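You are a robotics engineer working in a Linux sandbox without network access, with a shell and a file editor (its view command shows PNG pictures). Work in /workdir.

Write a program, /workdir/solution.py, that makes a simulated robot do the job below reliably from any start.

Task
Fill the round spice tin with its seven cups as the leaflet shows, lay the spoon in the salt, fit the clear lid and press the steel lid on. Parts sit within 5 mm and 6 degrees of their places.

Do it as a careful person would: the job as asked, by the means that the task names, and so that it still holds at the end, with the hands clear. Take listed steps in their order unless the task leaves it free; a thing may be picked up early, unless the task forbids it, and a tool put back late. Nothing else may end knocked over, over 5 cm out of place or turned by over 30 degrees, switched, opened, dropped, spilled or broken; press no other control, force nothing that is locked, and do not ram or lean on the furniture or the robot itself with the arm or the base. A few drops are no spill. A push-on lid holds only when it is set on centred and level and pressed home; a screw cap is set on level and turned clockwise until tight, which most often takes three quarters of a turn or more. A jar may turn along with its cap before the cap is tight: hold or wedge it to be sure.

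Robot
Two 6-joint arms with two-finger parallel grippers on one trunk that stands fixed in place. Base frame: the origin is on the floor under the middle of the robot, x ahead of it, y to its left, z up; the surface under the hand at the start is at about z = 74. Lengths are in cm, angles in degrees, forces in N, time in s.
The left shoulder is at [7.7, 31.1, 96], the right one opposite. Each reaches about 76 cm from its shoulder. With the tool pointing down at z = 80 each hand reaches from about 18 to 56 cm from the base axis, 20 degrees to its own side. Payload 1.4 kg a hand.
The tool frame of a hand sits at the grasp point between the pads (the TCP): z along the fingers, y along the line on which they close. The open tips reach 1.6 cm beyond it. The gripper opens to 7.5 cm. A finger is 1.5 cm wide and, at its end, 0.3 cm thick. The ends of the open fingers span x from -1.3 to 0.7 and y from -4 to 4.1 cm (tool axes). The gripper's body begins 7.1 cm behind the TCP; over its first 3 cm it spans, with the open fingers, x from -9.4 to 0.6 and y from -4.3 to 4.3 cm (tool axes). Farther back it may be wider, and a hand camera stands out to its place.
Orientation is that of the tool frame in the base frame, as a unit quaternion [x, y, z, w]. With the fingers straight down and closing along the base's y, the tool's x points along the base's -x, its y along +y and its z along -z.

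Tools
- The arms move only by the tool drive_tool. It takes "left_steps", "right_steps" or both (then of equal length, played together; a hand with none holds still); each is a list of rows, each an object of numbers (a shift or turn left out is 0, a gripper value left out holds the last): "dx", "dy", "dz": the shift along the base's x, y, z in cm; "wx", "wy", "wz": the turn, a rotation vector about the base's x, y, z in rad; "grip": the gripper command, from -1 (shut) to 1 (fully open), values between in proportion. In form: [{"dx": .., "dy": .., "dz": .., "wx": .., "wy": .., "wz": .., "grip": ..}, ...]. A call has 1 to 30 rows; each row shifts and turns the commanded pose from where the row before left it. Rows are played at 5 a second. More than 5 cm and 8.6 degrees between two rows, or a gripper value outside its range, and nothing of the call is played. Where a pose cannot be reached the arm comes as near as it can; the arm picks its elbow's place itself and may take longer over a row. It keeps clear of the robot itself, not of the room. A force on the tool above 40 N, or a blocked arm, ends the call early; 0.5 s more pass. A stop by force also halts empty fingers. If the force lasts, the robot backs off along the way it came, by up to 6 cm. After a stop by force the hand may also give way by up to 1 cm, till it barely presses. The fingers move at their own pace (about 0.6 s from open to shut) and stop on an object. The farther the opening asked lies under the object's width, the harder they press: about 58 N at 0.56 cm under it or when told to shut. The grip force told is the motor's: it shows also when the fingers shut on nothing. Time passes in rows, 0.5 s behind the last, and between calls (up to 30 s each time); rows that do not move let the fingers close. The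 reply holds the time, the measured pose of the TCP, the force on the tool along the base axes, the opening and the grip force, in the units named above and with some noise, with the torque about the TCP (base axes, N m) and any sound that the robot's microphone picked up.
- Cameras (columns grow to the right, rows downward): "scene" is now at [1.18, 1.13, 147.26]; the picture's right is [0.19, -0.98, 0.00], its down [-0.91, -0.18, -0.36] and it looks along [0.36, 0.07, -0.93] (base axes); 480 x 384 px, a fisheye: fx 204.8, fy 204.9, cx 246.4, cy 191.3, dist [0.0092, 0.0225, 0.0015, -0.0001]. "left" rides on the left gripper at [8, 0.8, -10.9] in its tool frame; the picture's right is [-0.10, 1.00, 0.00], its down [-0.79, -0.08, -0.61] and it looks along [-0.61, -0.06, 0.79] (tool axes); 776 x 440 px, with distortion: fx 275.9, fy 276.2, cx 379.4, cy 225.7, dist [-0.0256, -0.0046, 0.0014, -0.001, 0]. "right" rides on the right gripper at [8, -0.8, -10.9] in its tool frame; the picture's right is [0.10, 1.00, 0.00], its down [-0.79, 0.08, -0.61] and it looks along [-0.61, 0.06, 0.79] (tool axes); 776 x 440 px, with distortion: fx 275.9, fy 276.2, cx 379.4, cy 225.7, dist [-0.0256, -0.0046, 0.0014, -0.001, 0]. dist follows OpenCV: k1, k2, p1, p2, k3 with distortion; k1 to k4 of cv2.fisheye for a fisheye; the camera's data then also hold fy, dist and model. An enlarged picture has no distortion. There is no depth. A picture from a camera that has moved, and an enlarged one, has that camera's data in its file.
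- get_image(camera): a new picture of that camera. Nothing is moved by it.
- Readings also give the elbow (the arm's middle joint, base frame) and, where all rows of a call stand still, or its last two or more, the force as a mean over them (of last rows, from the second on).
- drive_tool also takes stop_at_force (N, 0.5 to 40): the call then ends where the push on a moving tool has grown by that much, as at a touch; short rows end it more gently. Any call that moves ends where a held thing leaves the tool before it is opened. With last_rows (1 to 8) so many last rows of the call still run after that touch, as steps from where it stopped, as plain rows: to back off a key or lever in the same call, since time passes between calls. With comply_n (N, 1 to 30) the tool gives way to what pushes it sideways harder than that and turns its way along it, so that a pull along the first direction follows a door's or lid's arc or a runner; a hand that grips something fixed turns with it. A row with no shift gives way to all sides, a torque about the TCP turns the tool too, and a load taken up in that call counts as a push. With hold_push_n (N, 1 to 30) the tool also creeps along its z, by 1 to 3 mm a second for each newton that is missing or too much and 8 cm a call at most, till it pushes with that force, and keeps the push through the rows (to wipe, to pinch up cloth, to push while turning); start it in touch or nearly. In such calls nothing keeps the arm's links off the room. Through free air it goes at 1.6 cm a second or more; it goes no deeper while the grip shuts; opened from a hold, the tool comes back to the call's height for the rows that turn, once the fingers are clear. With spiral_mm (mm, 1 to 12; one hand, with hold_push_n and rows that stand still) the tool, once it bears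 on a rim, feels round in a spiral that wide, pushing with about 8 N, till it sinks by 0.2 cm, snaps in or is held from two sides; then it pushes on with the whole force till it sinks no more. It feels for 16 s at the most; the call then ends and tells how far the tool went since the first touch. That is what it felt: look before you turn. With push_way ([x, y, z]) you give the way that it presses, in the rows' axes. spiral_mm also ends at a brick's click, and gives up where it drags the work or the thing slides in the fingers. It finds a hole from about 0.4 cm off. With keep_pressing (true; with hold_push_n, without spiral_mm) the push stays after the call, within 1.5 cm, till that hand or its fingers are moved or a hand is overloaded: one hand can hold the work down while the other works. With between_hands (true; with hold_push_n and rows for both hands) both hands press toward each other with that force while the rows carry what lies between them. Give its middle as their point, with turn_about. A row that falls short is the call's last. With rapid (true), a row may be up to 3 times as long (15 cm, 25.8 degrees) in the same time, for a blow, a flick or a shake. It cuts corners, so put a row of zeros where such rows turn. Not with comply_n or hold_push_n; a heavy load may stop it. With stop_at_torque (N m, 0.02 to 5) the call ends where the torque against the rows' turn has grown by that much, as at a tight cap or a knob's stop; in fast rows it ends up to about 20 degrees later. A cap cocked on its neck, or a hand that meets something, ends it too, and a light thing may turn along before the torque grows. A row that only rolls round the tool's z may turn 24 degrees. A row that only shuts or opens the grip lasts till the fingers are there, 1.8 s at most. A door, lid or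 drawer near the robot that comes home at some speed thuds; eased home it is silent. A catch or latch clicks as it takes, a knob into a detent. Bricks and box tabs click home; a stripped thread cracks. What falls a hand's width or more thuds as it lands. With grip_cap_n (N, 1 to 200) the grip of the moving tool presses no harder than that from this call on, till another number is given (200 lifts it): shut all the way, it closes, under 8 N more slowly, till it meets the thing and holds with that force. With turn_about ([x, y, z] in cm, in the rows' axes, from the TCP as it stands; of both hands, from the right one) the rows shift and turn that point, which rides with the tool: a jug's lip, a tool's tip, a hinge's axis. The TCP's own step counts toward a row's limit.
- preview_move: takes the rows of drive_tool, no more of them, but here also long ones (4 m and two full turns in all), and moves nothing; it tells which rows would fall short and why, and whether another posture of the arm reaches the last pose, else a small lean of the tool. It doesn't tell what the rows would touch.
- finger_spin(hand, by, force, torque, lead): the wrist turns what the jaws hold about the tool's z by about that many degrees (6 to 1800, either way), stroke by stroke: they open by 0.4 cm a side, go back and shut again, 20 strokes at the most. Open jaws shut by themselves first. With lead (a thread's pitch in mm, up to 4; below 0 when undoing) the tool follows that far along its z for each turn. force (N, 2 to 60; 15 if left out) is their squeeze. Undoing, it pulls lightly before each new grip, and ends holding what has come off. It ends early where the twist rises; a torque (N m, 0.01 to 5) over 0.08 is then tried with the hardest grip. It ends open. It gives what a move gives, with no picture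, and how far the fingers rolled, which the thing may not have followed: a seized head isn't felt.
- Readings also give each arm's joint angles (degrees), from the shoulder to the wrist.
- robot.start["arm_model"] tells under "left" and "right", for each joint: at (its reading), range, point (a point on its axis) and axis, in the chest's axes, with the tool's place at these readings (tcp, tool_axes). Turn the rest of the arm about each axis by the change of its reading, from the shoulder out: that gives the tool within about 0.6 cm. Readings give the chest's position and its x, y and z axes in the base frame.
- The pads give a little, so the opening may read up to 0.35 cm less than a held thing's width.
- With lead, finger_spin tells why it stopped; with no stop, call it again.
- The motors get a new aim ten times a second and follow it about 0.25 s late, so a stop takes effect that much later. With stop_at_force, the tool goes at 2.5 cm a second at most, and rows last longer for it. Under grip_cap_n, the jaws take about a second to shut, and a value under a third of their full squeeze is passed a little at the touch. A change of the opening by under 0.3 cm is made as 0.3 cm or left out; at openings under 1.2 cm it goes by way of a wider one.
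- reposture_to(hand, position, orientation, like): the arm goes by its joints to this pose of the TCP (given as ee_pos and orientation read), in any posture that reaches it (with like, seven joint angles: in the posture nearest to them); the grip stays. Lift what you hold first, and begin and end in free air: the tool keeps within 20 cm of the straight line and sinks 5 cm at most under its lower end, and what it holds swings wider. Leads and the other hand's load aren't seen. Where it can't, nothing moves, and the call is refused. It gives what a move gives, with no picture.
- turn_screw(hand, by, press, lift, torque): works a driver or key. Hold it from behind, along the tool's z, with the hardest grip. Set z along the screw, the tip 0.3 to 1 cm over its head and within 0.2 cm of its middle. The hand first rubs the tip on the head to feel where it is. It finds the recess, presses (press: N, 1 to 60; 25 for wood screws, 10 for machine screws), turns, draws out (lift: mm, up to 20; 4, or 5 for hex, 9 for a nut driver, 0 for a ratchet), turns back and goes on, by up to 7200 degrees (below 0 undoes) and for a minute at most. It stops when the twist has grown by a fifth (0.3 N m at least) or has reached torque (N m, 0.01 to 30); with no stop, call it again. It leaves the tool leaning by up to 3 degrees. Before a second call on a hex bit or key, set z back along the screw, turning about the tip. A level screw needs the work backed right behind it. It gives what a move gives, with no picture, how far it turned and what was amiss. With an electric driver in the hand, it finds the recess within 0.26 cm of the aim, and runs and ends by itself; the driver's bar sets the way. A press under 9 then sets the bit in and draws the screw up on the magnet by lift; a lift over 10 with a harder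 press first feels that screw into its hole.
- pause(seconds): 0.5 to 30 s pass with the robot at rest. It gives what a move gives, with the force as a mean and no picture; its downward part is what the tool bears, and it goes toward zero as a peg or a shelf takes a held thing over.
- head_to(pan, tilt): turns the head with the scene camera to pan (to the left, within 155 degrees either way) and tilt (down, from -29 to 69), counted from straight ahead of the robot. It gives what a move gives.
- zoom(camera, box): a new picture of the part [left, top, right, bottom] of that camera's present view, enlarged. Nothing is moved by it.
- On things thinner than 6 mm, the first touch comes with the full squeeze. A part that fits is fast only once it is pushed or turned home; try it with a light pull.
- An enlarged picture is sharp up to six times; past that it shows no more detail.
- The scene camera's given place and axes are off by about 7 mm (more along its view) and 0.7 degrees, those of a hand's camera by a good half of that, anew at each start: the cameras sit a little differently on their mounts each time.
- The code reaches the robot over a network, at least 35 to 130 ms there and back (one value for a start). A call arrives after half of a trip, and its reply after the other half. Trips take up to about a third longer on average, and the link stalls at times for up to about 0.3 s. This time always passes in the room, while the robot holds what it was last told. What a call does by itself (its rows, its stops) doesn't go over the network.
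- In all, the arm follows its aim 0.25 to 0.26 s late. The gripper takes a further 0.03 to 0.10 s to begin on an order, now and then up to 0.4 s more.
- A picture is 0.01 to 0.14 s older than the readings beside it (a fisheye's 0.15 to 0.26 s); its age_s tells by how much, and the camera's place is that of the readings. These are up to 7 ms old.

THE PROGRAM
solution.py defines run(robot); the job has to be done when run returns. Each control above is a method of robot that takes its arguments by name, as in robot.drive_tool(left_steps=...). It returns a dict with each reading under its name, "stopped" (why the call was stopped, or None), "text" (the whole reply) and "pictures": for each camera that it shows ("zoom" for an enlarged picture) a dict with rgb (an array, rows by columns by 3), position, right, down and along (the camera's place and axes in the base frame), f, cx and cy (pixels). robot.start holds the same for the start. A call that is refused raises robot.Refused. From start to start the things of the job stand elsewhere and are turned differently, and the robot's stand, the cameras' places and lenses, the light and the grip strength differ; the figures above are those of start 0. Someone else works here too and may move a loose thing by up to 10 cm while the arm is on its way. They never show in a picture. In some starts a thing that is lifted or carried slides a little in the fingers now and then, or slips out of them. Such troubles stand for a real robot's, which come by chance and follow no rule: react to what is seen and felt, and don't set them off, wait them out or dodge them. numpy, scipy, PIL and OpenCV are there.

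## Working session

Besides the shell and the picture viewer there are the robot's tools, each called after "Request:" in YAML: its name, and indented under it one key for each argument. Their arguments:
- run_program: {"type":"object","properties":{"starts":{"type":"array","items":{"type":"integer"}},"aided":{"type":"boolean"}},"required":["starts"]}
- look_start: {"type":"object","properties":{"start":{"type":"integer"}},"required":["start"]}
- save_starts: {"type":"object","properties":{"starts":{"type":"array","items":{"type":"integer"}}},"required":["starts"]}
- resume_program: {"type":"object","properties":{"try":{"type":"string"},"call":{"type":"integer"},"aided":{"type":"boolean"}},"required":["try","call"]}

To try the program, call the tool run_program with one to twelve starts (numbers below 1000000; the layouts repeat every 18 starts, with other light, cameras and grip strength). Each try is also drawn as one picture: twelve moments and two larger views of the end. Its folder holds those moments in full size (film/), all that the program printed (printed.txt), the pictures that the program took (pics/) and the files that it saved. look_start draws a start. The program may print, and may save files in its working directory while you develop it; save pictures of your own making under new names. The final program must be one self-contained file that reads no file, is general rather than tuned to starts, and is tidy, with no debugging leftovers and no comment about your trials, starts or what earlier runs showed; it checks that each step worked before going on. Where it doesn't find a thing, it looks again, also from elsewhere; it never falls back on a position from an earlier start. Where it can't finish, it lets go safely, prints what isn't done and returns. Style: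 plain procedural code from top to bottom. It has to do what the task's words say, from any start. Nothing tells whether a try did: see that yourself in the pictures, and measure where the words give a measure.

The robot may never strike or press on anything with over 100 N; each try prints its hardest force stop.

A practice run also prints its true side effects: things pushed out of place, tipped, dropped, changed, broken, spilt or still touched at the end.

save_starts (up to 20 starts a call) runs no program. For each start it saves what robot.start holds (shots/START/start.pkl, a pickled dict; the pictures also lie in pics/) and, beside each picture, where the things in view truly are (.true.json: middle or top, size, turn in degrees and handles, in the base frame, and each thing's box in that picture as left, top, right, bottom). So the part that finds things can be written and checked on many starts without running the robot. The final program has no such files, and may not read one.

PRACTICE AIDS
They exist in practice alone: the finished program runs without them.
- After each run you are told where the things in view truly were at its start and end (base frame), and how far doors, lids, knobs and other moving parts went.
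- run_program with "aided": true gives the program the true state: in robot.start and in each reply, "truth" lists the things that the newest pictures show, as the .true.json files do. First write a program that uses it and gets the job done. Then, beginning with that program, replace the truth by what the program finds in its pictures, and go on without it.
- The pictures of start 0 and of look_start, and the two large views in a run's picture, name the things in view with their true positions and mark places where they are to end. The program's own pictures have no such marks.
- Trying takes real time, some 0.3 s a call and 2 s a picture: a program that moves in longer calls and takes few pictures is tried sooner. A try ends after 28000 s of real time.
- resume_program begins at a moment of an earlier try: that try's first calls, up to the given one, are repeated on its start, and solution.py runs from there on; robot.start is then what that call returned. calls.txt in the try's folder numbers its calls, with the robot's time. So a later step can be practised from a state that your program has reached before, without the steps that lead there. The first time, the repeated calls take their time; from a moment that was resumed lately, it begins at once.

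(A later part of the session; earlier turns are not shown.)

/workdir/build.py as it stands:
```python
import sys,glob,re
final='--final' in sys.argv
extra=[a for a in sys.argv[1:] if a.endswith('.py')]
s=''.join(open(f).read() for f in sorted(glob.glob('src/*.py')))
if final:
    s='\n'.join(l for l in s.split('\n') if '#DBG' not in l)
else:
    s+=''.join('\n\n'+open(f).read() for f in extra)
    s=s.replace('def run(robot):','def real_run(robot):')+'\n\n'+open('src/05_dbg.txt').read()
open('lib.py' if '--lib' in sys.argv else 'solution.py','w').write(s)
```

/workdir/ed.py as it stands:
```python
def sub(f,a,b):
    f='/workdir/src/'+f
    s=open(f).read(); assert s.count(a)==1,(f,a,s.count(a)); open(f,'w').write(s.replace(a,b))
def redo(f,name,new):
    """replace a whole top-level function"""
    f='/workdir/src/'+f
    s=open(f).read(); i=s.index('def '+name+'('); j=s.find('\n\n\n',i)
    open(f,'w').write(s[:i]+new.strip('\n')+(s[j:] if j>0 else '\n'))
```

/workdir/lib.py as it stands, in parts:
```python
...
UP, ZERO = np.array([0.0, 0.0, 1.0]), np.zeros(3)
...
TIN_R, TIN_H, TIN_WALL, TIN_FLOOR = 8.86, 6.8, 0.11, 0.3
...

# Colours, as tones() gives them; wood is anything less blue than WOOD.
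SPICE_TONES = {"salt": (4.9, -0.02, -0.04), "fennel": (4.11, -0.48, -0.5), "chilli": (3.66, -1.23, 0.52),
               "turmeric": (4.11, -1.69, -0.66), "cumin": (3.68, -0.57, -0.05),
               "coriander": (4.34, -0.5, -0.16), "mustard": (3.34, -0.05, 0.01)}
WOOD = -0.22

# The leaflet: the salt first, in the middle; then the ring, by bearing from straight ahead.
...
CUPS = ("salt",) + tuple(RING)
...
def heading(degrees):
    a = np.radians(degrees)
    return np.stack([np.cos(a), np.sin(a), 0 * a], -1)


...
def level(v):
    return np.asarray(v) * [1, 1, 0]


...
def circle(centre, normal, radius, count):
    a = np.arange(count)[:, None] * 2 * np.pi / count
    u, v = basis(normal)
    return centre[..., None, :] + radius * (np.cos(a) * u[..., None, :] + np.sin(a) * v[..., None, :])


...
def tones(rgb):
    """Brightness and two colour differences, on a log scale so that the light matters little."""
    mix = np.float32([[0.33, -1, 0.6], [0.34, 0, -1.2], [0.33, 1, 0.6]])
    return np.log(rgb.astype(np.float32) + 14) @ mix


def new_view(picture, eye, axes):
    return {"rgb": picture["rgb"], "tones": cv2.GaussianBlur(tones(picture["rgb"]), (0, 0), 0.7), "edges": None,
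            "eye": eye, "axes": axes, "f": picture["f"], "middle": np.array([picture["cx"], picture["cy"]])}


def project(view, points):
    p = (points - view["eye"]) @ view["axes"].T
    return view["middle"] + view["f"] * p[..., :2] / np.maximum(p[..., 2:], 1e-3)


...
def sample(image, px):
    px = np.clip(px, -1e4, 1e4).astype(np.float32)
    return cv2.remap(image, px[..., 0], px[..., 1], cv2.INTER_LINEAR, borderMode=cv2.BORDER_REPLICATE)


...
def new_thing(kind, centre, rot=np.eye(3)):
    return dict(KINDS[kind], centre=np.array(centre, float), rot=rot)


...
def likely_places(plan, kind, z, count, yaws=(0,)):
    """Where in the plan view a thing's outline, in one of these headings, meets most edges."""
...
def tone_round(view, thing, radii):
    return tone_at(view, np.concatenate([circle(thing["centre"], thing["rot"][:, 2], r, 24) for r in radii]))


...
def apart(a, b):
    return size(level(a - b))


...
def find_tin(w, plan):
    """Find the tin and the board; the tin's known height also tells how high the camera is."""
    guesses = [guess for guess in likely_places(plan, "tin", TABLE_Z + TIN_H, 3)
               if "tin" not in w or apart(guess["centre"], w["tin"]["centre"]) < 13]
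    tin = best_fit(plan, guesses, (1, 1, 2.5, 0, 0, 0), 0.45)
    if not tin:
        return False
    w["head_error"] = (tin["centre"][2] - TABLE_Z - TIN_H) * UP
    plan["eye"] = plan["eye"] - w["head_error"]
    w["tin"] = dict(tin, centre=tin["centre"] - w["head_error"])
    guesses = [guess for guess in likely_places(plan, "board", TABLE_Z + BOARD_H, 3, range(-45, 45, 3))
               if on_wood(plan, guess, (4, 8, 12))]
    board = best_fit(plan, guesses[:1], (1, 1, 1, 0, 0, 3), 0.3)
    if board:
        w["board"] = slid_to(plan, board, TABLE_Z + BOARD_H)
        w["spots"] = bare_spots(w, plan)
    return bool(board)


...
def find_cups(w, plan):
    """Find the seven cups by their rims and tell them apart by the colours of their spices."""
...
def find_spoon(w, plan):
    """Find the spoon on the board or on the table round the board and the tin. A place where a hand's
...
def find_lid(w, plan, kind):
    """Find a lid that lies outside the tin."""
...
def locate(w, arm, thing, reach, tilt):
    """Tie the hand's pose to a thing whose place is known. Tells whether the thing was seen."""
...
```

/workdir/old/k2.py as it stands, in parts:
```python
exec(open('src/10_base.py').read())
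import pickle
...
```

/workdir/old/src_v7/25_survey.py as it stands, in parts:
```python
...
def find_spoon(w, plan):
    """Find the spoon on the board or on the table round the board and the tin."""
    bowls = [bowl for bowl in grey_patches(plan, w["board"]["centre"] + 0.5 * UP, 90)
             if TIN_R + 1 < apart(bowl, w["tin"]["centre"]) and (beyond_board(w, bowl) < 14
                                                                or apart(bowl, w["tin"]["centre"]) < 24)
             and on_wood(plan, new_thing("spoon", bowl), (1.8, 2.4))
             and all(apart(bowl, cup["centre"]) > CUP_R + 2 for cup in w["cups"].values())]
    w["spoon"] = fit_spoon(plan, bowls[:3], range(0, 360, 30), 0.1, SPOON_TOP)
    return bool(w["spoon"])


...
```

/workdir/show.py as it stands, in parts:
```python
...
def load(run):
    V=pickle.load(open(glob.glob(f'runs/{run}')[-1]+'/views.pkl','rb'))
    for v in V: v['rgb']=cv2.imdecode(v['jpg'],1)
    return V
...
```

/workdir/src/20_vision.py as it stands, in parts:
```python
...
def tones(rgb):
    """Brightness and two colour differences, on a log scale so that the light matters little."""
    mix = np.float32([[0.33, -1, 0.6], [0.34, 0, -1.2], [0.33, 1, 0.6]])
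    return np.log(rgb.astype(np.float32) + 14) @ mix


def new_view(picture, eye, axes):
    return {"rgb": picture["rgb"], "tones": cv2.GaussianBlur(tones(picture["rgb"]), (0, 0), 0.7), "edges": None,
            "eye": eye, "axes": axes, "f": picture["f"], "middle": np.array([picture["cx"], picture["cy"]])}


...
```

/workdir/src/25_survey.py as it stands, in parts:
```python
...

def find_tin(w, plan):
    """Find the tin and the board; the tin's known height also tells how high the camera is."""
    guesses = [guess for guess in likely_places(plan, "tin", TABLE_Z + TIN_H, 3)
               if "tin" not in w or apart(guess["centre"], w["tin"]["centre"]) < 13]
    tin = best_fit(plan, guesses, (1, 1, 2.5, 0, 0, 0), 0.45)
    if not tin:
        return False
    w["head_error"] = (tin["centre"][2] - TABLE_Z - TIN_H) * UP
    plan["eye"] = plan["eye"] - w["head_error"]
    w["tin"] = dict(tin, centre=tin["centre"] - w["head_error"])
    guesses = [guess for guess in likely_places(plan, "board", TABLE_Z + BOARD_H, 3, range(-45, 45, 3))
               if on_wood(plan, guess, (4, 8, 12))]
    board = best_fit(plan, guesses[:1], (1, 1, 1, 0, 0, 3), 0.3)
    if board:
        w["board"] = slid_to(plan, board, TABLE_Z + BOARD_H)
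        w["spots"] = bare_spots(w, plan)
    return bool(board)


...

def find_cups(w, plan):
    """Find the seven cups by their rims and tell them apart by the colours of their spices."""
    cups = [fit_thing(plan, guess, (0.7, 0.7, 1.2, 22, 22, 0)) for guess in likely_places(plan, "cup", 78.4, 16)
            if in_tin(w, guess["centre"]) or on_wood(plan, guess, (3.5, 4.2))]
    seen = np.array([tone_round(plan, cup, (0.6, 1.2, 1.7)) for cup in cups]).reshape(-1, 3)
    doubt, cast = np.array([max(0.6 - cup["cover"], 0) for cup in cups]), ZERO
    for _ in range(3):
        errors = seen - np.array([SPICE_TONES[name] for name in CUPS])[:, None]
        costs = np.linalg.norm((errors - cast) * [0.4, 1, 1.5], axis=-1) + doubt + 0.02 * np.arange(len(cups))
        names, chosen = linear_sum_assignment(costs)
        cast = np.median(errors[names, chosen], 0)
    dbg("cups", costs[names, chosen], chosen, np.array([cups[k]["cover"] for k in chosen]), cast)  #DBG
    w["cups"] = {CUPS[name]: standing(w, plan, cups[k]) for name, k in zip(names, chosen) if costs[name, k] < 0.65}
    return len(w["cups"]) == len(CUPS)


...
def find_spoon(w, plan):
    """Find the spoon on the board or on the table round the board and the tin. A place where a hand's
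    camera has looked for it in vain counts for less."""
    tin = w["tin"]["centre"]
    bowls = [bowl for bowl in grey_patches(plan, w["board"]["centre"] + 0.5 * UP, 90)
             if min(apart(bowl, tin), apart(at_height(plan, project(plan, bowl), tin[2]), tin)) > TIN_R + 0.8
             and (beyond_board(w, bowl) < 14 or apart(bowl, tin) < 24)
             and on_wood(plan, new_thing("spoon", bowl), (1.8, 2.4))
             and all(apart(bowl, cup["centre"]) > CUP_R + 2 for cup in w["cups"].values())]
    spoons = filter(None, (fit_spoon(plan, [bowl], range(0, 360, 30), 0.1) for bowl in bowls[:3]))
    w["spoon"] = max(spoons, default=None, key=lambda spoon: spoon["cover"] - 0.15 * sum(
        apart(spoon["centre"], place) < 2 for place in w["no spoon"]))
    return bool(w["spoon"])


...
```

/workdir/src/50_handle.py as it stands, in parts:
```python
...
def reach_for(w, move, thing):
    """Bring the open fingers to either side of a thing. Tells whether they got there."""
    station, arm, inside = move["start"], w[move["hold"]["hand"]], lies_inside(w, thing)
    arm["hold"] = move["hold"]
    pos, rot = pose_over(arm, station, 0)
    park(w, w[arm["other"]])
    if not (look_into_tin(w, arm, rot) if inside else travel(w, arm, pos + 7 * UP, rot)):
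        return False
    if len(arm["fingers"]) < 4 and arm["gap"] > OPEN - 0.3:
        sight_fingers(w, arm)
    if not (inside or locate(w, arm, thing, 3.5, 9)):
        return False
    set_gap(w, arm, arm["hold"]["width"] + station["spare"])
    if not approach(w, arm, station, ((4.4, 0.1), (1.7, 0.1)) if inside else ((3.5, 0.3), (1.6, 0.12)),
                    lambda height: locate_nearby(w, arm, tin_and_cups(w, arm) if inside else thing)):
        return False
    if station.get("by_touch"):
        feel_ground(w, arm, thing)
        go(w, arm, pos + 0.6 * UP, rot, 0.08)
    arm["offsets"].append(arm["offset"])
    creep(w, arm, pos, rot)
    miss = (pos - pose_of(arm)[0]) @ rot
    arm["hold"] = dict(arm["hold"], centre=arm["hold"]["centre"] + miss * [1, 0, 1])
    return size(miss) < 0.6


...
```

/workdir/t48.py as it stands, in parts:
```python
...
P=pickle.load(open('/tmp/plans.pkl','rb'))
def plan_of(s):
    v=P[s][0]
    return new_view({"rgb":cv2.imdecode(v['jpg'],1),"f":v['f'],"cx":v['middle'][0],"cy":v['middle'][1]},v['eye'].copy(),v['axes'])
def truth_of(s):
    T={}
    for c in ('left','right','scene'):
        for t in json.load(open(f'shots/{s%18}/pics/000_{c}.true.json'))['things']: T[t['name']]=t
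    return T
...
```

```bash
cd /workdir && cat > /tmp/e1.py <<'E'
import sys; sys.path.insert(0,'/workdir')
from ed import *
sub('10_base.py','''# Colours, as tones() gives them; wood is anything less blue than WOOD.
''','''# Colours, as tones() gives them in a light in which the table has TABLE_TONE. Wood is less blue than WOOD.
''')
sub('10_base.py','''WOOD = -0.22
''','''TABLE_TONE, WOOD = np.float32([4.5, -0.48, -0.04]), -0.29
''')
sub('25_survey.py','''    """Find the tin and the board; the tin's known height also tells how high the camera is."""''',
'''    """Find the tin and the board. The tin's known height also tells how high the camera is, and the
    table round it the colour of the light."""''')
sub('25_survey.py','''    w["tin"] = dict(tin, centre=tin["centre"] - w["head_error"])
''','''    w["tin"] = dict(tin, centre=tin["centre"] - w["head_error"])
    plan["tones"] += TABLE_TONE - tone_round(plan, new_thing("tin", w["tin"]["centre"] - TIN_H * UP), range(12, 19))
''')
E
python3 /tmp/e1.py && python3 build.py --lib && cat > t49.py <<'E'
from t48 import *
import lib, sys
from multiprocessing import Pool
lib.dbg=lambda *a:None
def one(s):
    p=plan_of(s); T=truth_of(s); w={"cups":{},"no spoon":[]}
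    if not find_tin(w,p): return s,None
    tin=np.array(T['round spice tin']['centre']); d=w['tin']['centre']-tin
    true=[np.array(T[n+' cup']['centre'])+d for n in CUPS]
    rows=[]
    for k,g in enumerate(likely_places(p,"cup",78.4,16)):
        near=min(apart(g['centre'],t) for t in true)
        pts=np.concatenate([circle(g["centre"],UP,r,24) for r in (3.5,4.2)])
        t=sample(p['tones'],project(p,pts)[None])[0,:,1]
        rows.append((near<1.5,k,float(np.median(t)),float((t<WOOD).mean()),g['centre'][0]-tin[0],g['centre'][1]-tin[1]))
    sp=T['little spice spoon']; b=np.array(sp['centre'])+level(d)-1.15*heading(sp['yaw'])+0.45*UP
    st=tone_round(p,new_thing('spoon',b),(1.8,2.4))[1]
    bt=tone_round(p,w['board'],(4,8,12))[1]
    return s,rows,st,bt,len(w['spots'])
if __name__=='__main__':
    R=Pool(8).map(one,list(P))
    print([r[0] for r in R if r[1] is None])
    R=[r for r in R if r[1]]
    A=np.array([x for r in R for x in r[1]])
    t=A[A[:,0]>0]; f=A[A[:,0]==0]
    print('true',len(t),np.percentile(t[:,2],[0,50,95,100]),np.percentile(t[:,3],[0,5,50]),t[:,1].max())
    print('false',len(f),np.histogram(f[:,2],np.arange(-0.7,0.3,0.05)))
    lf=f[(f[:,4]>20)]
    print('beyond',np.sort(lf[:,2]).round(2))
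    print('spoon',np.sort([r[2] for r in R]).round(2))
    print('board',np.sort([r[3] for r in R]).round(2))
    print([r[4] for r in R])
E
nproc; time python3 t49.py
```

```text
2
[]
true 308 [-0.65 -0.57 -0.51 -0.49] [0.94 1.   1.  ] 7.0
false 412 (array([  0,   5,  28,  31,   1,   4,   9,  12,  14,   8,   9,  29, 174,  85,   3,   0,   0,   0,   0]), array([-0.7 , -0.65, -0.6 , -0.55, -0.5 , -0.45, -0.4 , -0.35, -0.3 , -0.25, -0.2 , -0.15, -0.1 , -0.05,  0.  ,  0.05,  0.1 ,  0.15,  0.2 ,  0.25]))
beyond [-0.62 -0.62 -0.6  -0.59 -0.58 -0.58 -0.57 -0.57 -0.57 -0.56 -0.56 -0.56 -0.56 -0.56 -0.55 -0.55 -0.55 -0.55 -0.55 -0.55 -0.55 -0.55 -0.55 -0.55 -0.55 -0.55 -0.54 -0.54 -0.54 -0.54 -0.54 -0.54 -0.54 -0.54 -0.53 -0.53
 -0.53 -0.53 -0.53 -0.52 -0.52 -0.52 -0.52 -0.51 -0.51 -0.39 -0.36 -0.33 -0.3  -0.2  -0.14 -0.13 -0.13 -0.13 -0.13 -0.13 -0.13 -0.12 -0.12 -0.12 -0.12 -0.12 -0.12 -0.11 -0.11 -0.11 -0.11 -0.11 -0.11 -0.11 -0.1  -0.1
 -0.1  -0.1  -0.1  -0.1  -0.1  -0.09 -0.09 -0.09 -0.09 -0.09 -0.09 -0.09 -0.09 -0.09 -0.09 -0.09 -0.09 -0.09 -0.09 -0.09 -0.09 -0.09 -0.09 -0.09 -0.09 -0.09 -0.09 -0.08 -0.08 -0.08 -0.08 -0.08 -0.08 -0.08 -0.08 -0.08
 -0.08 -0.08 -0.08 -0.08 -0.08 -0.08 -0.08 -0.08 -0.08 -0.08 -0.08 -0.08 -0.08 -0.08 -0.08 -0.08 -0.08 -0.07 -0.07 -0.07 -0.07 -0.07 -0.07 -0.07 -0.07 -0.07 -0.07 -0.07 -0.07 -0.07 -0.07 -0.07 -0.07 -0.07 -0.07 -0.07
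 -0.07 -0.07 -0.07 -0.07 -0.07 -0.07 -0.07 -0.07 -0.07 -0.07 -0.07 -0.07 -0.07 -0.07 -0.07 -0.07 -0.07 -0.07 -0.07 -0.07 -0.07 -0.07 -0.06 -0.06 -0.06 -0.06 -0.06 -0.06 -0.06 -0.06 -0.06 -0.06 -0.06 -0.06 -0.06 -0.06
 -0.06 -0.06 -0.06 -0.06 -0.06 -0.06 -0.06 -0.06 -0.06 -0.06 -0.06 -0.06 -0.06 -0.06 -0.06 -0.06 -0.06 -0.06 -0.06 -0.06 -0.06 -0.06 -0.06 -0.06 -0.06 -0.06 -0.06 -0.06 -0.06 -0.06 -0.06 -0.06 -0.06 -0.06 -0.06 -0.06
 -0.06 -0.06 -0.06 -0.05 -0.05 -0.05 -0.05 -0.05 -0.05 -0.05 -0.05 -0.05 -0.05 -0.05 -0.05 -0.05 -0.05 -0.05 -0.05 -0.05 -0.05 -0.05 -0.05 -0.05 -0.05 -0.05 -0.05 -0.05 -0.05 -0.05 -0.05 -0.05 -0.05 -0.05 -0.05 -0.05
 -0.05 -0.05 -0.05 -0.05 -0.05 -0.05 -0.05 -0.05 -0.05 -0.05 -0.05 -0.05 -0.05 -0.05 -0.05 -0.05 -0.05 -0.04 -0.04 -0.04 -0.04 -0.04 -0.04 -0.04 -0.04 -0.04 -0.04 -0.04 -0.04 -0.04 -0.04 -0.04 -0.04 -0.04 -0.04 -0.04
 -0.04 -0.04 -0.04 -0.04 -0.04 -0.04 -0.04 -0.04 -0.04 -0.04 -0.04 -0.04 -0.04 -0.04 -0.04 -0.04 -0.04 -0.04 -0.04 -0.04 -0.04 -0.04 -0.04 -0.03 -0.03 -0.03 -0.03 -0.03 -0.03 -0.03 -0.03 -0.03 -0.03 -0.03 -0.03]
spoon [-0.53 -0.53 -0.53 -0.53 -0.52 -0.52 -0.52 -0.52 -0.51 -0.51 -0.51 -0.51 -0.51 -0.51 -0.51 -0.5  -0.5  -0.5  -0.5  -0.5  -0.5  -0.5  -0.5  -0.49 -0.49 -0.49 -0.49 -0.49 -0.49 -0.49 -0.49 -0.49 -0.49 -0.49 -0.49 -0.48
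 -0.48 -0.48 -0.48 -0.48 -0.48 -0.47 -0.47 -0.47 -0.47]
board [-0.59 -0.57 -0.56 -0.56 -0.56 -0.55 -0.55 -0.53 -0.53 -0.53 -0.53 -0.52 -0.52 -0.52 -0.52 -0.52 -0.52 -0.52 -0.52 -0.51 -0.51 -0.51 -0.51 -0.51 -0.51 -0.51 -0.51 -0.51 -0.51 -0.51 -0.5  -0.5  -0.5  -0.5  -0.5  -0.5
 -0.5  -0.5  -0.5  -0.49 -0.49 -0.49 -0.49 -0.49 -0.49]
[25, 26, 27, 25, 25, 24, 27, 28, 26, 25, 24, 29, 30, 25, 28, 25, 26, 28, 25, 26, 25, 25, 25, 24, 29, 25, 28, 25, 28, 25, 29, 29, 25, 25, 27, 26, 23, 25, 25, 21, 25, 26, 25, 26, 25]
real	0m23.165s
user	0m41.617s
sys	0m2.175s
```

```bash
cd /workdir && sed -i 's/np.float32(\[4.5, -0.48, -0.04\]), -0.29/np.float32([4.5, -0.48, -0.04]), -0.32/' src/10_base.py && python3 build.py --lib && cat > t50.py <<'E'
from t48 import *
import lib, sys
from multiprocessing import Pool
LAST=[]
lib.dbg=lambda *a:LAST.append(a)
def one(a):
    s,gain=a
    v=P[s][0]; rgb=cv2.imdecode(v['jpg'],1)
    rgb=np.clip(rgb*np.array(gain),0,255).astype(np.uint8)
    p=new_view({"rgb":rgb,"f":v['f'],"cx":v['middle'][0],"cy":v['middle'][1]},v['eye'].copy(),v['axes'])
    T=truth_of(s); w={"cups":{},"no spoon":[]}
    if not find_tin(w,p): return s,gain,'no tin'
    tin=np.array(T['round spice tin']['centre']); d=w['tin']['centre']-tin
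    LAST.clear()
    ok=find_cups(w,p); c=[x for x in LAST if x[0]=='cups'][0]
    errs=[apart(w['cups'][n]['centre'],np.array(T[n+' cup']['centre'])+d) if n in w['cups'] else 99 for n in CUPS]
    seen=np.array([tone_round(p,w['cups'][n],(0.6,1.2,1.7)) if n in w['cups'] else ZERO for n in CUPS])
    sp=find_spoon(w,p); t=T['little spice spoon']
    se=apart(w['spoon']['centre'],np.array(t['centre'])+d-1.15*heading(t['yaw'])) if sp else 99
    le=[apart(w[k]['centre'],np.array(T[n]['centre'])+d) if find_lid(w,p,k) else 99 for k,n in (('clear lid','clear inner lid'),('steel lid','spice tin lid'))]
    return s,gain,max(errs),c[1],c[2].max(),c[4],se,le,seen
if __name__=='__main__':
    gains=eval(sys.argv[1]); S=eval(sys.argv[2]) if len(sys.argv)>2 else list(P)
    R=Pool(2).map(one,[(s,g) for g in gains for s in S])
    for g in gains:
        Q=[r for r in R if r[1]==g]
        bad=[r for r in Q if len(r)<4 or r[2]>1.2 or r[6]>1.2 or max(r[7])>1.5]
        good=[r for r in Q if not any(r is b for b in bad)]
        print(g,'bad',len(bad),'of',len(Q),'max cost',np.max([r[3] for r in good],0),'cast',np.min([r[5] for r in good],0),np.max([r[5] for r in good],0))
        for r in bad: print('   ',r[:8])
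        if g==(1,1,1): print(np.c_[np.mean([r[8] for r in good],0),np.std([r[8] for r in good],0)])
E
time python3 t50.py '[(1,1,1)]'
```

```text
(1, 1, 1) bad 4 of 45 max cost [0.15 0.14 0.22 0.39 0.15 0.23 0.17] cast [-0.04 -0.09 -0.01] [0.09 0.01 0.02]
    (56, (1, 1, 1), 1.220745241407775, array([0.11, 0.09, 0.08, 0.17, 0.05, 0.13, 0.05]), np.int64(6), array([ 0.01, -0.  ,  0.01]), 0.26617144906317725, [0.7103827480401587, 0.14767879364325381])
    (55, (1, 1, 1), 1.217911125690442, array([0.06, 0.1 , 0.08, 0.22, 0.03, 0.16, 0.04]), np.int64(6), array([-0.02, -0.03,  0.01]), 0.22179728176535743, [0.39228206040698305, 0.1060281250124183])
    (67, (1, 1, 1), 99, array([0.45, 0.4 , 0.65, 1.04, 0.23, 0.14, 0.42]), np.int64(6), array([0.37, 0.3 , 0.04]), 99, [99, 0.3511086552032422])
    (86, (1, 1, 1), 1.2203191377555629, array([0.1 , 0.07, 0.04, 0.14, 0.06, 0.13, 0.14]), np.int64(6), array([ 0.  , -0.02,  0.01]), 0.29696802988132065, [0.5275192693600537, 0.2726430344960713])
[[ 4.92 -0.04 -0.04  0.05  0.02  0.01]
 [ 4.13 -0.5  -0.49  0.04  0.02  0.01]
 [ 3.69 -1.26  0.53  0.03  0.04  0.01]
 [ 4.13 -1.74 -0.67  0.08  0.08  0.05]
 [ 3.71 -0.6  -0.05  0.04  0.03  0.01]
 [ 4.33 -0.52 -0.16  0.1   0.02  0.01]
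 [ 3.35 -0.07  0.03  0.08  0.03  0.02]]
real	5m21.369s
user	10m3.231s
sys	0m2.592s
```

```bash
cd /workdir && ls -d runs/*start67 && python3 - <<'E'
from t48 import *
a=cv2.imdecode(P[67][0]['jpg'],1); b=cv2.imdecode(P[90003][0]['jpg'],1)
im=np.vstack([a,b])[...,::-1]
cv2.imwrite('/tmp/a.png',cv2.resize(im,None,fx=0.6,fy=0.6,interpolation=cv2.INTER_AREA))
E
```

```text
runs/030_start67
runs/031_start67
```

View /tmp/a.png

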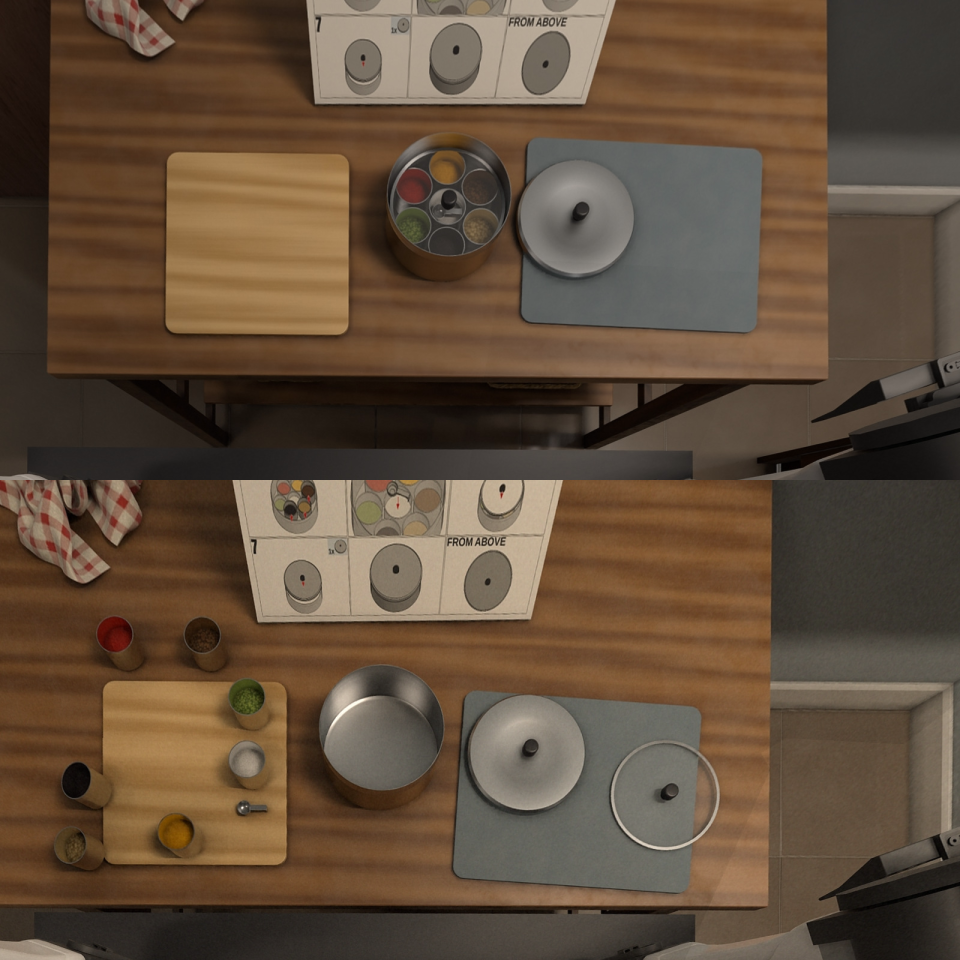

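```bash
cd /workdir && cat > /tmp/e2.py <<'E'
import sys; sys.path.insert(0,'/workdir')
from ed import *
sub('25_survey.py','''def find_cups(w, plan):
''','''def misses(w, thing):
    """How often a hand's camera has looked in vain where a thing seems to be."""
    return sum(apart(thing["centre"], place) < 2 for place in w["in vain"])


def find_cups(w, plan):
''')
sub('25_survey.py','''        names, chosen = linear_sum_assignment(costs)
''','''        names, chosen = linear_sum_assignment(costs + [0.1 * misses(w, cup) for cup in cups])
''')
sub('25_survey.py','''    """Find the spoon on the board or on the table round the board and the tin. A place where a hand's
    camera has looked for it in vain counts for less."""''','''    """Find the spoon on the board or on the table round the board and the tin."""''')
sub('25_survey.py','''    w["spoon"] = max(spoons, default=None, key=lambda spoon: spoon["cover"] - 0.15 * sum(
        apart(spoon["centre"], place) < 2 for place in w["no spoon"]))
''','''    w["spoon"] = max(spoons, default=None, key=lambda spoon: spoon["cover"] - 0.15 * misses(w, spoon))
''')
sub('70_spoon.py','w["no spoon"]','w["in vain"]')
sub('90_run.py','"no spoon"','"in vain"')
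sub('50_handle.py','''    if not (inside or locate(w, arm, thing, 3.5, 9)):
''','''    if not (inside or locate(w, arm, thing, 3.5, 9)):
        w["in vain"].append(thing["centre"])
''')
E
python3 /tmp/e2.py && python3 build.py --lib && sed -i 's/"no spoon"/"in vain"/' t49.py t50.py && sed -i 's/r\[2\]>1.2 /r[2]>1.4 /' t50.py && time python3 t50.py '[(1.15,1,0.82),(0.85,1,1.2),(0.6,0.6,0.6),(1.4,1.4,1.4),(1,1.12,1)]' '[90003,18,78,38,82,40,26,72,13,47,6,29]'
```

```text
(1.15, 1, 0.82) bad 0 of 12 max cost [0.19 0.13 0.21 0.44 0.08 0.22 0.18] cast [-0.02 -0.02  0.  ] [0.1  0.07 0.02]
(0.85, 1, 1.2) bad 0 of 12 max cost [0.23 0.14 0.2  0.28 0.1  0.21 0.16] cast [-0.04 -0.11 -0.02] [ 0.07 -0.03  0.  ]
(0.6, 0.6, 0.6) bad 1 of 12 max cost [0.22 0.2  0.36 0.53 0.08 0.22 0.14] cast [ 0.08 -0.02  0.  ] [0.14 0.04 0.02]
    (47, (0.6, 0.6, 0.6), 99, array([0.13, 0.11, 0.38, 0.66, 0.06, 0.14, 0.14]), np.int64(6), array([0.1 , 0.02, 0.02]), 0.21321579251832423, [0.15670125414549382, 0.08584154259455265])
(1.4, 1.4, 1.4) bad 0 of 12 max cost [0.19 0.14 0.23 0.39 0.09 0.18 0.18] cast [-0.04 -0.07 -0.01] [ 0.05 -0.01  0.01]
(1, 1.12, 1) bad 0 of 12 max cost [0.15 0.12 0.19 0.36 0.09 0.2  0.21] cast [-0.03 -0.05  0.01] [0.07 0.01 0.03]
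real	6m59.702s
user	12m56.231s
sys	0m3.308s
```

```bash
cd /workdir && grep -n "tones(" src/*.py && cat > /tmp/e3.py <<'E'
import sys; sys.path.insert(0,'/workdir')
from ed import *
sub('10_base.py','''# Colours, as tones() gives them in a light in which the table has TABLE_TONE. Wood is less blue than WOOD.
''','''# Colours, as tones() gives them in a light in which the table shows as TABLE_RGB. Wood is less blue than WOOD.
''')
sub('10_base.py','''TABLE_TONE, WOOD = np.float32([4.5, -0.48, -0.04]), -0.32
''','''TABLE_RGB, WOOD = np.float32([99, 78, 56]), -0.32
''')
sub('20_vision.py','''    return np.log(rgb.astype(np.float32) + 14) @ mix
''','''    return cv2.GaussianBlur(np.log(rgb.astype(np.float32) + 14) @ mix, (0, 0), 0.7)
''')
sub('20_vision.py','''"tones": cv2.GaussianBlur(tones(picture["rgb"]), (0, 0), 0.7), "edges": None,''','''"tones": tones(picture["rgb"]), "edges": None,''')
sub('25_survey.py','''    plan["tones"] += TABLE_TONE - tone_round(plan, new_thing("tin", w["tin"]["centre"] - TIN_H * UP), range(12, 19))
''','''    balance_light(plan, w["tin"]["centre"] - TIN_H * UP)
''')
sub('25_survey.py','''def find_tin(w, plan):
    """Find the tin and the board. The tin's known height also tells how high the camera is, and the
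    table round it the colour of the light."""''','''def balance_light(plan, place):
    """Take the strength and the colour of the light out of the plan view, going by the table round a place."""
    points = np.array([circle(place, UP, radius, 40) for radius in range(12, 19)])
    table = np.median(sample(plan["rgb"], project(plan, points)), (0, 1))
    plan["tones"] = tones(plan["rgb"] * TABLE_RGB / np.maximum(table, 1))


def find_tin(w, plan):
    """Find the tin and the board; the tin's known height also tells how high the camera is."""''')
E
python3 /tmp/e3.py && python3 build.py --lib && time python3 t49.py | cut -c1-250 | grep -v '^ -0.0' && time python3 t50.py '[(1,1,1),(0.6,0.6,0.6)]' '[90003,18,78,38,82,40,26,72,13,47,6,29]'
```

```text
src/10_base.py:27:# Colours, as tones() gives them in a light in which the table has TABLE_TONE. Wood is less blue than WOOD.
src/20_vision.py:9:def tones(rgb):
src/20_vision.py:16:    return {"rgb": picture["rgb"], "tones": cv2.GaussianBlur(tones(picture["rgb"]), (0, 0), 0.7), "edges": None,
[]
true 308 [-0.67 -0.59 -0.53 -0.51] [0.94 1.   1.  ] 7.0
false 412 (array([  0,   9,  43,  12,   2,   4,  17,   8,  12,   8,   7,  90, 150,  47,   3,   0,   0,   0,   0]), array([-0.7 , -0.65, -0.6 , -0.55, -0.5 , -0.45, -0.4 , -0.35, -0.3 , -0.25, -0.2 , -0.15, -0.1 , -0.05,  0.  ,  0.05,  0.1 ,  0.15,  0
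beyond [-0.62 -0.61 -0.61 -0.6  -0.6  -0.6  -0.59 -0.59 -0.58 -0.58 -0.58 -0.58 -0.58 -0.58 -0.58 -0.58 -0.58 -0.58 -0.57 -0.57 -0.57 -0.57 -0.57 -0.57 -0.57 -0.57 -0.57 -0.56 -0.56 -0.56 -0.56 -0.56 -0.56 -0.56 -0.56 -0.56
 -0.56 -0.55 -0.55 -0.55 -0.55 -0.55 -0.54 -0.53 -0.52 -0.41 -0.4  -0.35 -0.31 -0.21 -0.15 -0.15 -0.14 -0.14 -0.14 -0.14 -0.14 -0.14 -0.14 -0.14 -0.14 -0.14 -0.14 -0.14 -0.14 -0.13 -0.13 -0.13 -0.13 -0.13 -0.13 -0.13
 -0.13 -0.13 -0.13 -0.13 -0.12 -0.12 -0.12 -0.12 -0.12 -0.12 -0.12 -0.12 -0.12 -0.12 -0.12 -0.12 -0.12 -0.12 -0.12 -0.11 -0.11 -0.11 -0.11 -0.11 -0.11 -0.11 -0.11 -0.11 -0.11 -0.11 -0.11 -0.11 -0.11 -0.11 -0.11 -0.11
 -0.11 -0.11 -0.11 -0.11 -0.11 -0.11 -0.11 -0.11 -0.11 -0.11 -0.1  -0.1  -0.1  -0.1  -0.1  -0.1  -0.1  -0.1  -0.1  -0.1  -0.1  -0.1  -0.1  -0.1  -0.1  -0.1  -0.1  -0.1  -0.1  -0.1  -0.1  -0.1  -0.1  -0.1  -0.1  -0.1
 -0.1  -0.1  -0.1  -0.1  -0.1  -0.09 -0.09 -0.09 -0.09 -0.09 -0.09 -0.09 -0.09 -0.09 -0.09 -0.09 -0.09 -0.09 -0.09 -0.09 -0.09 -0.09 -0.09 -0.09 -0.09 -0.09 -0.09 -0.09 -0.09 -0.09 -0.09 -0.09 -0.08 -0.08 -0.08 -0.08
spoon [-0.55 -0.55 -0.54 -0.54 -0.54 -0.53 -0.53 -0.53 -0.53 -0.53 -0.53 -0.53 -0.53 -0.53 -0.53 -0.53 -0.52 -0.52 -0.52 -0.52 -0.52 -0.52 -0.52 -0.52 -0.52 -0.51 -0.51 -0.51 -0.51 -0.51 -0.51 -0.5  -0.5  -0.5  -0.5  -0.5
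 -0.5  -0.5  -0.5  -0.49 -0.49 -0.49 -0.49 -0.48 -0.48]
board [-0.58 -0.58 -0.57 -0.57 -0.57 -0.57 -0.56 -0.56 -0.56 -0.56 -0.56 -0.55 -0.55 -0.55 -0.54 -0.54 -0.54 -0.54 -0.54 -0.54 -0.54 -0.53 -0.53 -0.53 -0.53 -0.53 -0.52 -0.52 -0.52 -0.52 -0.52 -0.52 -0.52 -0.52 -0.52 -0.52
 -0.52 -0.52 -0.52 -0.51 -0.51 -0.51 -0.5  -0.5  -0.49]
[25, 26, 27, 25, 25, 24, 27, 28, 26, 25, 24, 29, 30, 25, 28, 25, 26, 28, 25, 25, 25, 25, 25, 24, 25, 24, 28, 25, 28, 25, 29, 29, 25, 24, 27, 26, 23, 25, 25, 20, 25, 26, 25, 26, 25]
(1, 1, 1) bad 0 of 12 max cost [0.18 0.13 0.15 0.24 0.08 0.19 0.13] cast [-0.01 -0.09  0.  ] [ 0.08 -0.02  0.03]
[[ 4.91 -0.05 -0.02  0.06  0.03  0.01]
 [ 4.14 -0.52 -0.49  0.04  0.02  0.02]
 [ 3.69 -1.28  0.54  0.03  0.04  0.01]
 [ 4.12 -1.78 -0.67  0.08  0.06  0.04]
 [ 3.72 -0.62 -0.04  0.04  0.04  0.01]
 [ 4.34 -0.54 -0.15  0.08  0.03  0.01]
 [ 3.34 -0.09  0.03  0.08  0.04  0.02]]
(0.6, 0.6, 0.6) bad 0 of 12 max cost [0.2  0.13 0.18 0.24 0.08 0.19 0.14] cast [-0.02 -0.12 -0.01] [ 0.07 -0.02  0.03]
real	0m21.697s
user	0m39.678s
sys	0m2.038s

real	2m29.250s
user	4m51.812s
sys	0m1.319s
```

```bash
cd /workdir && cat > /tmp/e4.py <<'E'
import sys; sys.path.insert(0,'/workdir')
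from ed import *
sub('10_base.py','''SPICE_TONES = {"salt": (4.9, -0.02, -0.04), "fennel": (4.11, -0.48, -0.5), "chilli": (3.66, -1.23, 0.52),
               "turmeric": (4.11, -1.69, -0.66), "cumin": (3.68, -0.57, -0.05),
               "coriander": (4.34, -0.5, -0.16), "mustard": (3.34, -0.05, 0.01)}''','''SPICE_TONES = {"salt": (4.91, -0.05, -0.02), "fennel": (4.14, -0.52, -0.49), "chilli": (3.69, -1.28, 0.54),
               "turmeric": (4.12, -1.78, -0.67), "cumin": (3.72, -0.62, -0.04),
               "coriander": (4.34, -0.54, -0.15), "mustard": (3.34, -0.09, 0.03)}''')
sub('10_base.py','56]), -0.32','56]), -0.33')
E
python3 /tmp/e4.py && python3 build.py --lib && python3 build.py && cat > t51.py <<'E'
from lib import *
import glob,os,sys
rows=[]
for d in sorted(glob.glob('shots/*/start.pkl'),key=lambda d:int(d.split('/')[1])):
    s=int(d.split('/')[1]); S=pickle.load(open(d,'rb')); r=[s,s%18]
    for c in ('scene','left','right'):
        im=S['pictures'][c]['rgb']; t=tones(im); h,wd=im.shape[:2]
        t=t[h//8:h//2+h//8,wd//4:-wd//4]
        m=np.median(t.reshape(-1,3),0)
        g=im.astype(np.float32).mean(2); n=np.abs(g-cv2.GaussianBlur(g,(0,0),1))[h//8:h//2+h//8,wd//4:-wd//4]
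        r+=[m[0],m[1],np.median(n)]
    rows.append(r)
for r in rows:
    if r[0]>=int(sys.argv[1]): print('%6d %2d '%tuple(r[:2])+' | '.join('%.2f %5.2f %.2f'%tuple(r[k:k+3]) for k in (2,5,8)))
E
python3 t51.py 0
```

```text
     0  0 4.38 -0.17 1.65 | 4.07 -0.32 0.60 | 4.38 -0.46 0.78
     1  1 4.56  0.07 0.71 | 3.95 -0.19 1.21 | 4.35 -0.30 0.70
     2  2 4.54 -0.19 1.34 | 3.91 -0.25 0.85 | 4.51 -0.23 1.24
     3  3 4.79  0.04 0.49 | 4.53 -0.44 0.52 | 4.64  0.10 0.78
     4  4 4.43 -0.32 1.64 | 4.08 -0.45 0.47 | 4.38 -0.02 1.12
     5  5 4.77  0.11 0.77 | 4.08 -0.20 0.77 | 4.62 -0.33 0.42
     6  6 4.51 -0.15 0.78 | 3.71 -0.31 1.22 | 4.25 -0.38 1.18
     7  7 4.55 -0.04 1.79 | 3.80 -0.11 0.54 | 4.32 -0.20 0.87
     8  8 4.71  0.03 0.61 | 4.09 -0.27 0.70 | 4.29 -0.36 0.62
     9  9 4.23  0.02 1.40 | 4.31 -0.51 0.46 | 4.48 -0.35 0.71
    10 10 4.48 -0.04 1.85 | 3.88 -0.35 0.73 | 4.41  0.06 0.58
    11 11 4.59  0.04 1.54 | 4.46 -0.47 0.50 | 4.29 -0.36 0.40
    12 12 4.72  0.05 1.91 | 4.00 -0.21 0.64 | 4.37  0.14 0.83
    13 13 4.18 -0.10 0.99 | 4.25 -0.50 0.52 | 4.39 -0.44 0.47
    14 14 4.68  0.08 0.92 | 3.96 -0.23 1.13 | 4.59 -0.38 0.90
    15 15 4.43 -0.23 0.85 | 3.89 -0.26 0.39 | 4.34 -0.16 0.76
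    16 16 4.67 -0.00 0.76 | 4.51 -0.57 0.87 | 4.72  0.08 1.20
    17 17 4.34 -0.22 1.43 | 3.92 -0.16 1.05 | 4.50 -0.14 1.06
  1008  0 4.61  0.00 0.82 | 4.50 -0.47 0.56 | 4.48 -0.38 0.66
  1011  3 4.57  0.08 1.22 | 4.01 -0.24 1.06 | 4.50  0.15 0.49
  1026  0 4.79  0.01 0.86 | 4.39 -0.53 0.63 | 4.61 -0.36 1.01
  1029  3 4.84  0.07 1.70 | 4.52 -0.50 0.68 | 4.76  0.08 0.95
  1044  0 4.67  0.01 0.90 | 4.34 -0.35 0.53 | 4.33 -0.37 0.67
  1047  3 4.69  0.13 0.61 | 4.43 -0.48 0.49 | 4.52  0.03 1.15
  1062  0 4.35 -0.07 1.25 | 4.41 -0.58 0.86 | 4.58 -0.29 1.24
  1065  3 4.64 -0.02 1.31 | 4.55 -0.53 0.67 | 4.55  0.13 0.39
  1080  0 4.76  0.05 0.53 | 4.04 -0.27 0.70 | 4.47 -0.29 0.43
  1083  3 4.59  0.02 1.00 | 4.61 -0.43 0.58 | 4.60  0.09 0.81
  1098  0 4.64 -0.00 0.88 | 4.07 -0.29 0.84 | 4.48 -0.45 0.77
  1101  3 4.64 -0.04 1.01 | 4.58 -0.44 0.49 | 4.70  0.07 1.16
  1116  0 4.62  0.06 0.98 | 4.42 -0.52 1.01 | 4.52 -0.34 1.31
  1119  3 4.70  0.09 0.67 | 4.50 -0.52 0.54 | 4.60  0.10 0.73
  1134  0 4.71  0.05 0.77 | 4.44 -0.52 0.43 | 4.53 -0.31 0.65
  1137  3 4.44  0.05 1.27 | 4.48 -0.50 0.55 | 4.47  0.07 0.39
  1152  0 4.50 -0.09 1.08 | 4.15 -0.23 0.41 | 4.57 -0.37 0.78
  1155  3 4.71  0.02 0.48 | 4.51 -0.50 1.16 | 4.57  0.05 0.75
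  1170  0 4.24  0.09 1.02 | 4.59 -0.48 0.70 | 4.52 -0.33 0.57
 90003  3 4.41 -0.21 1.87 | 4.49 -0.55 0.88 | 4.56 -0.53 0.56
```

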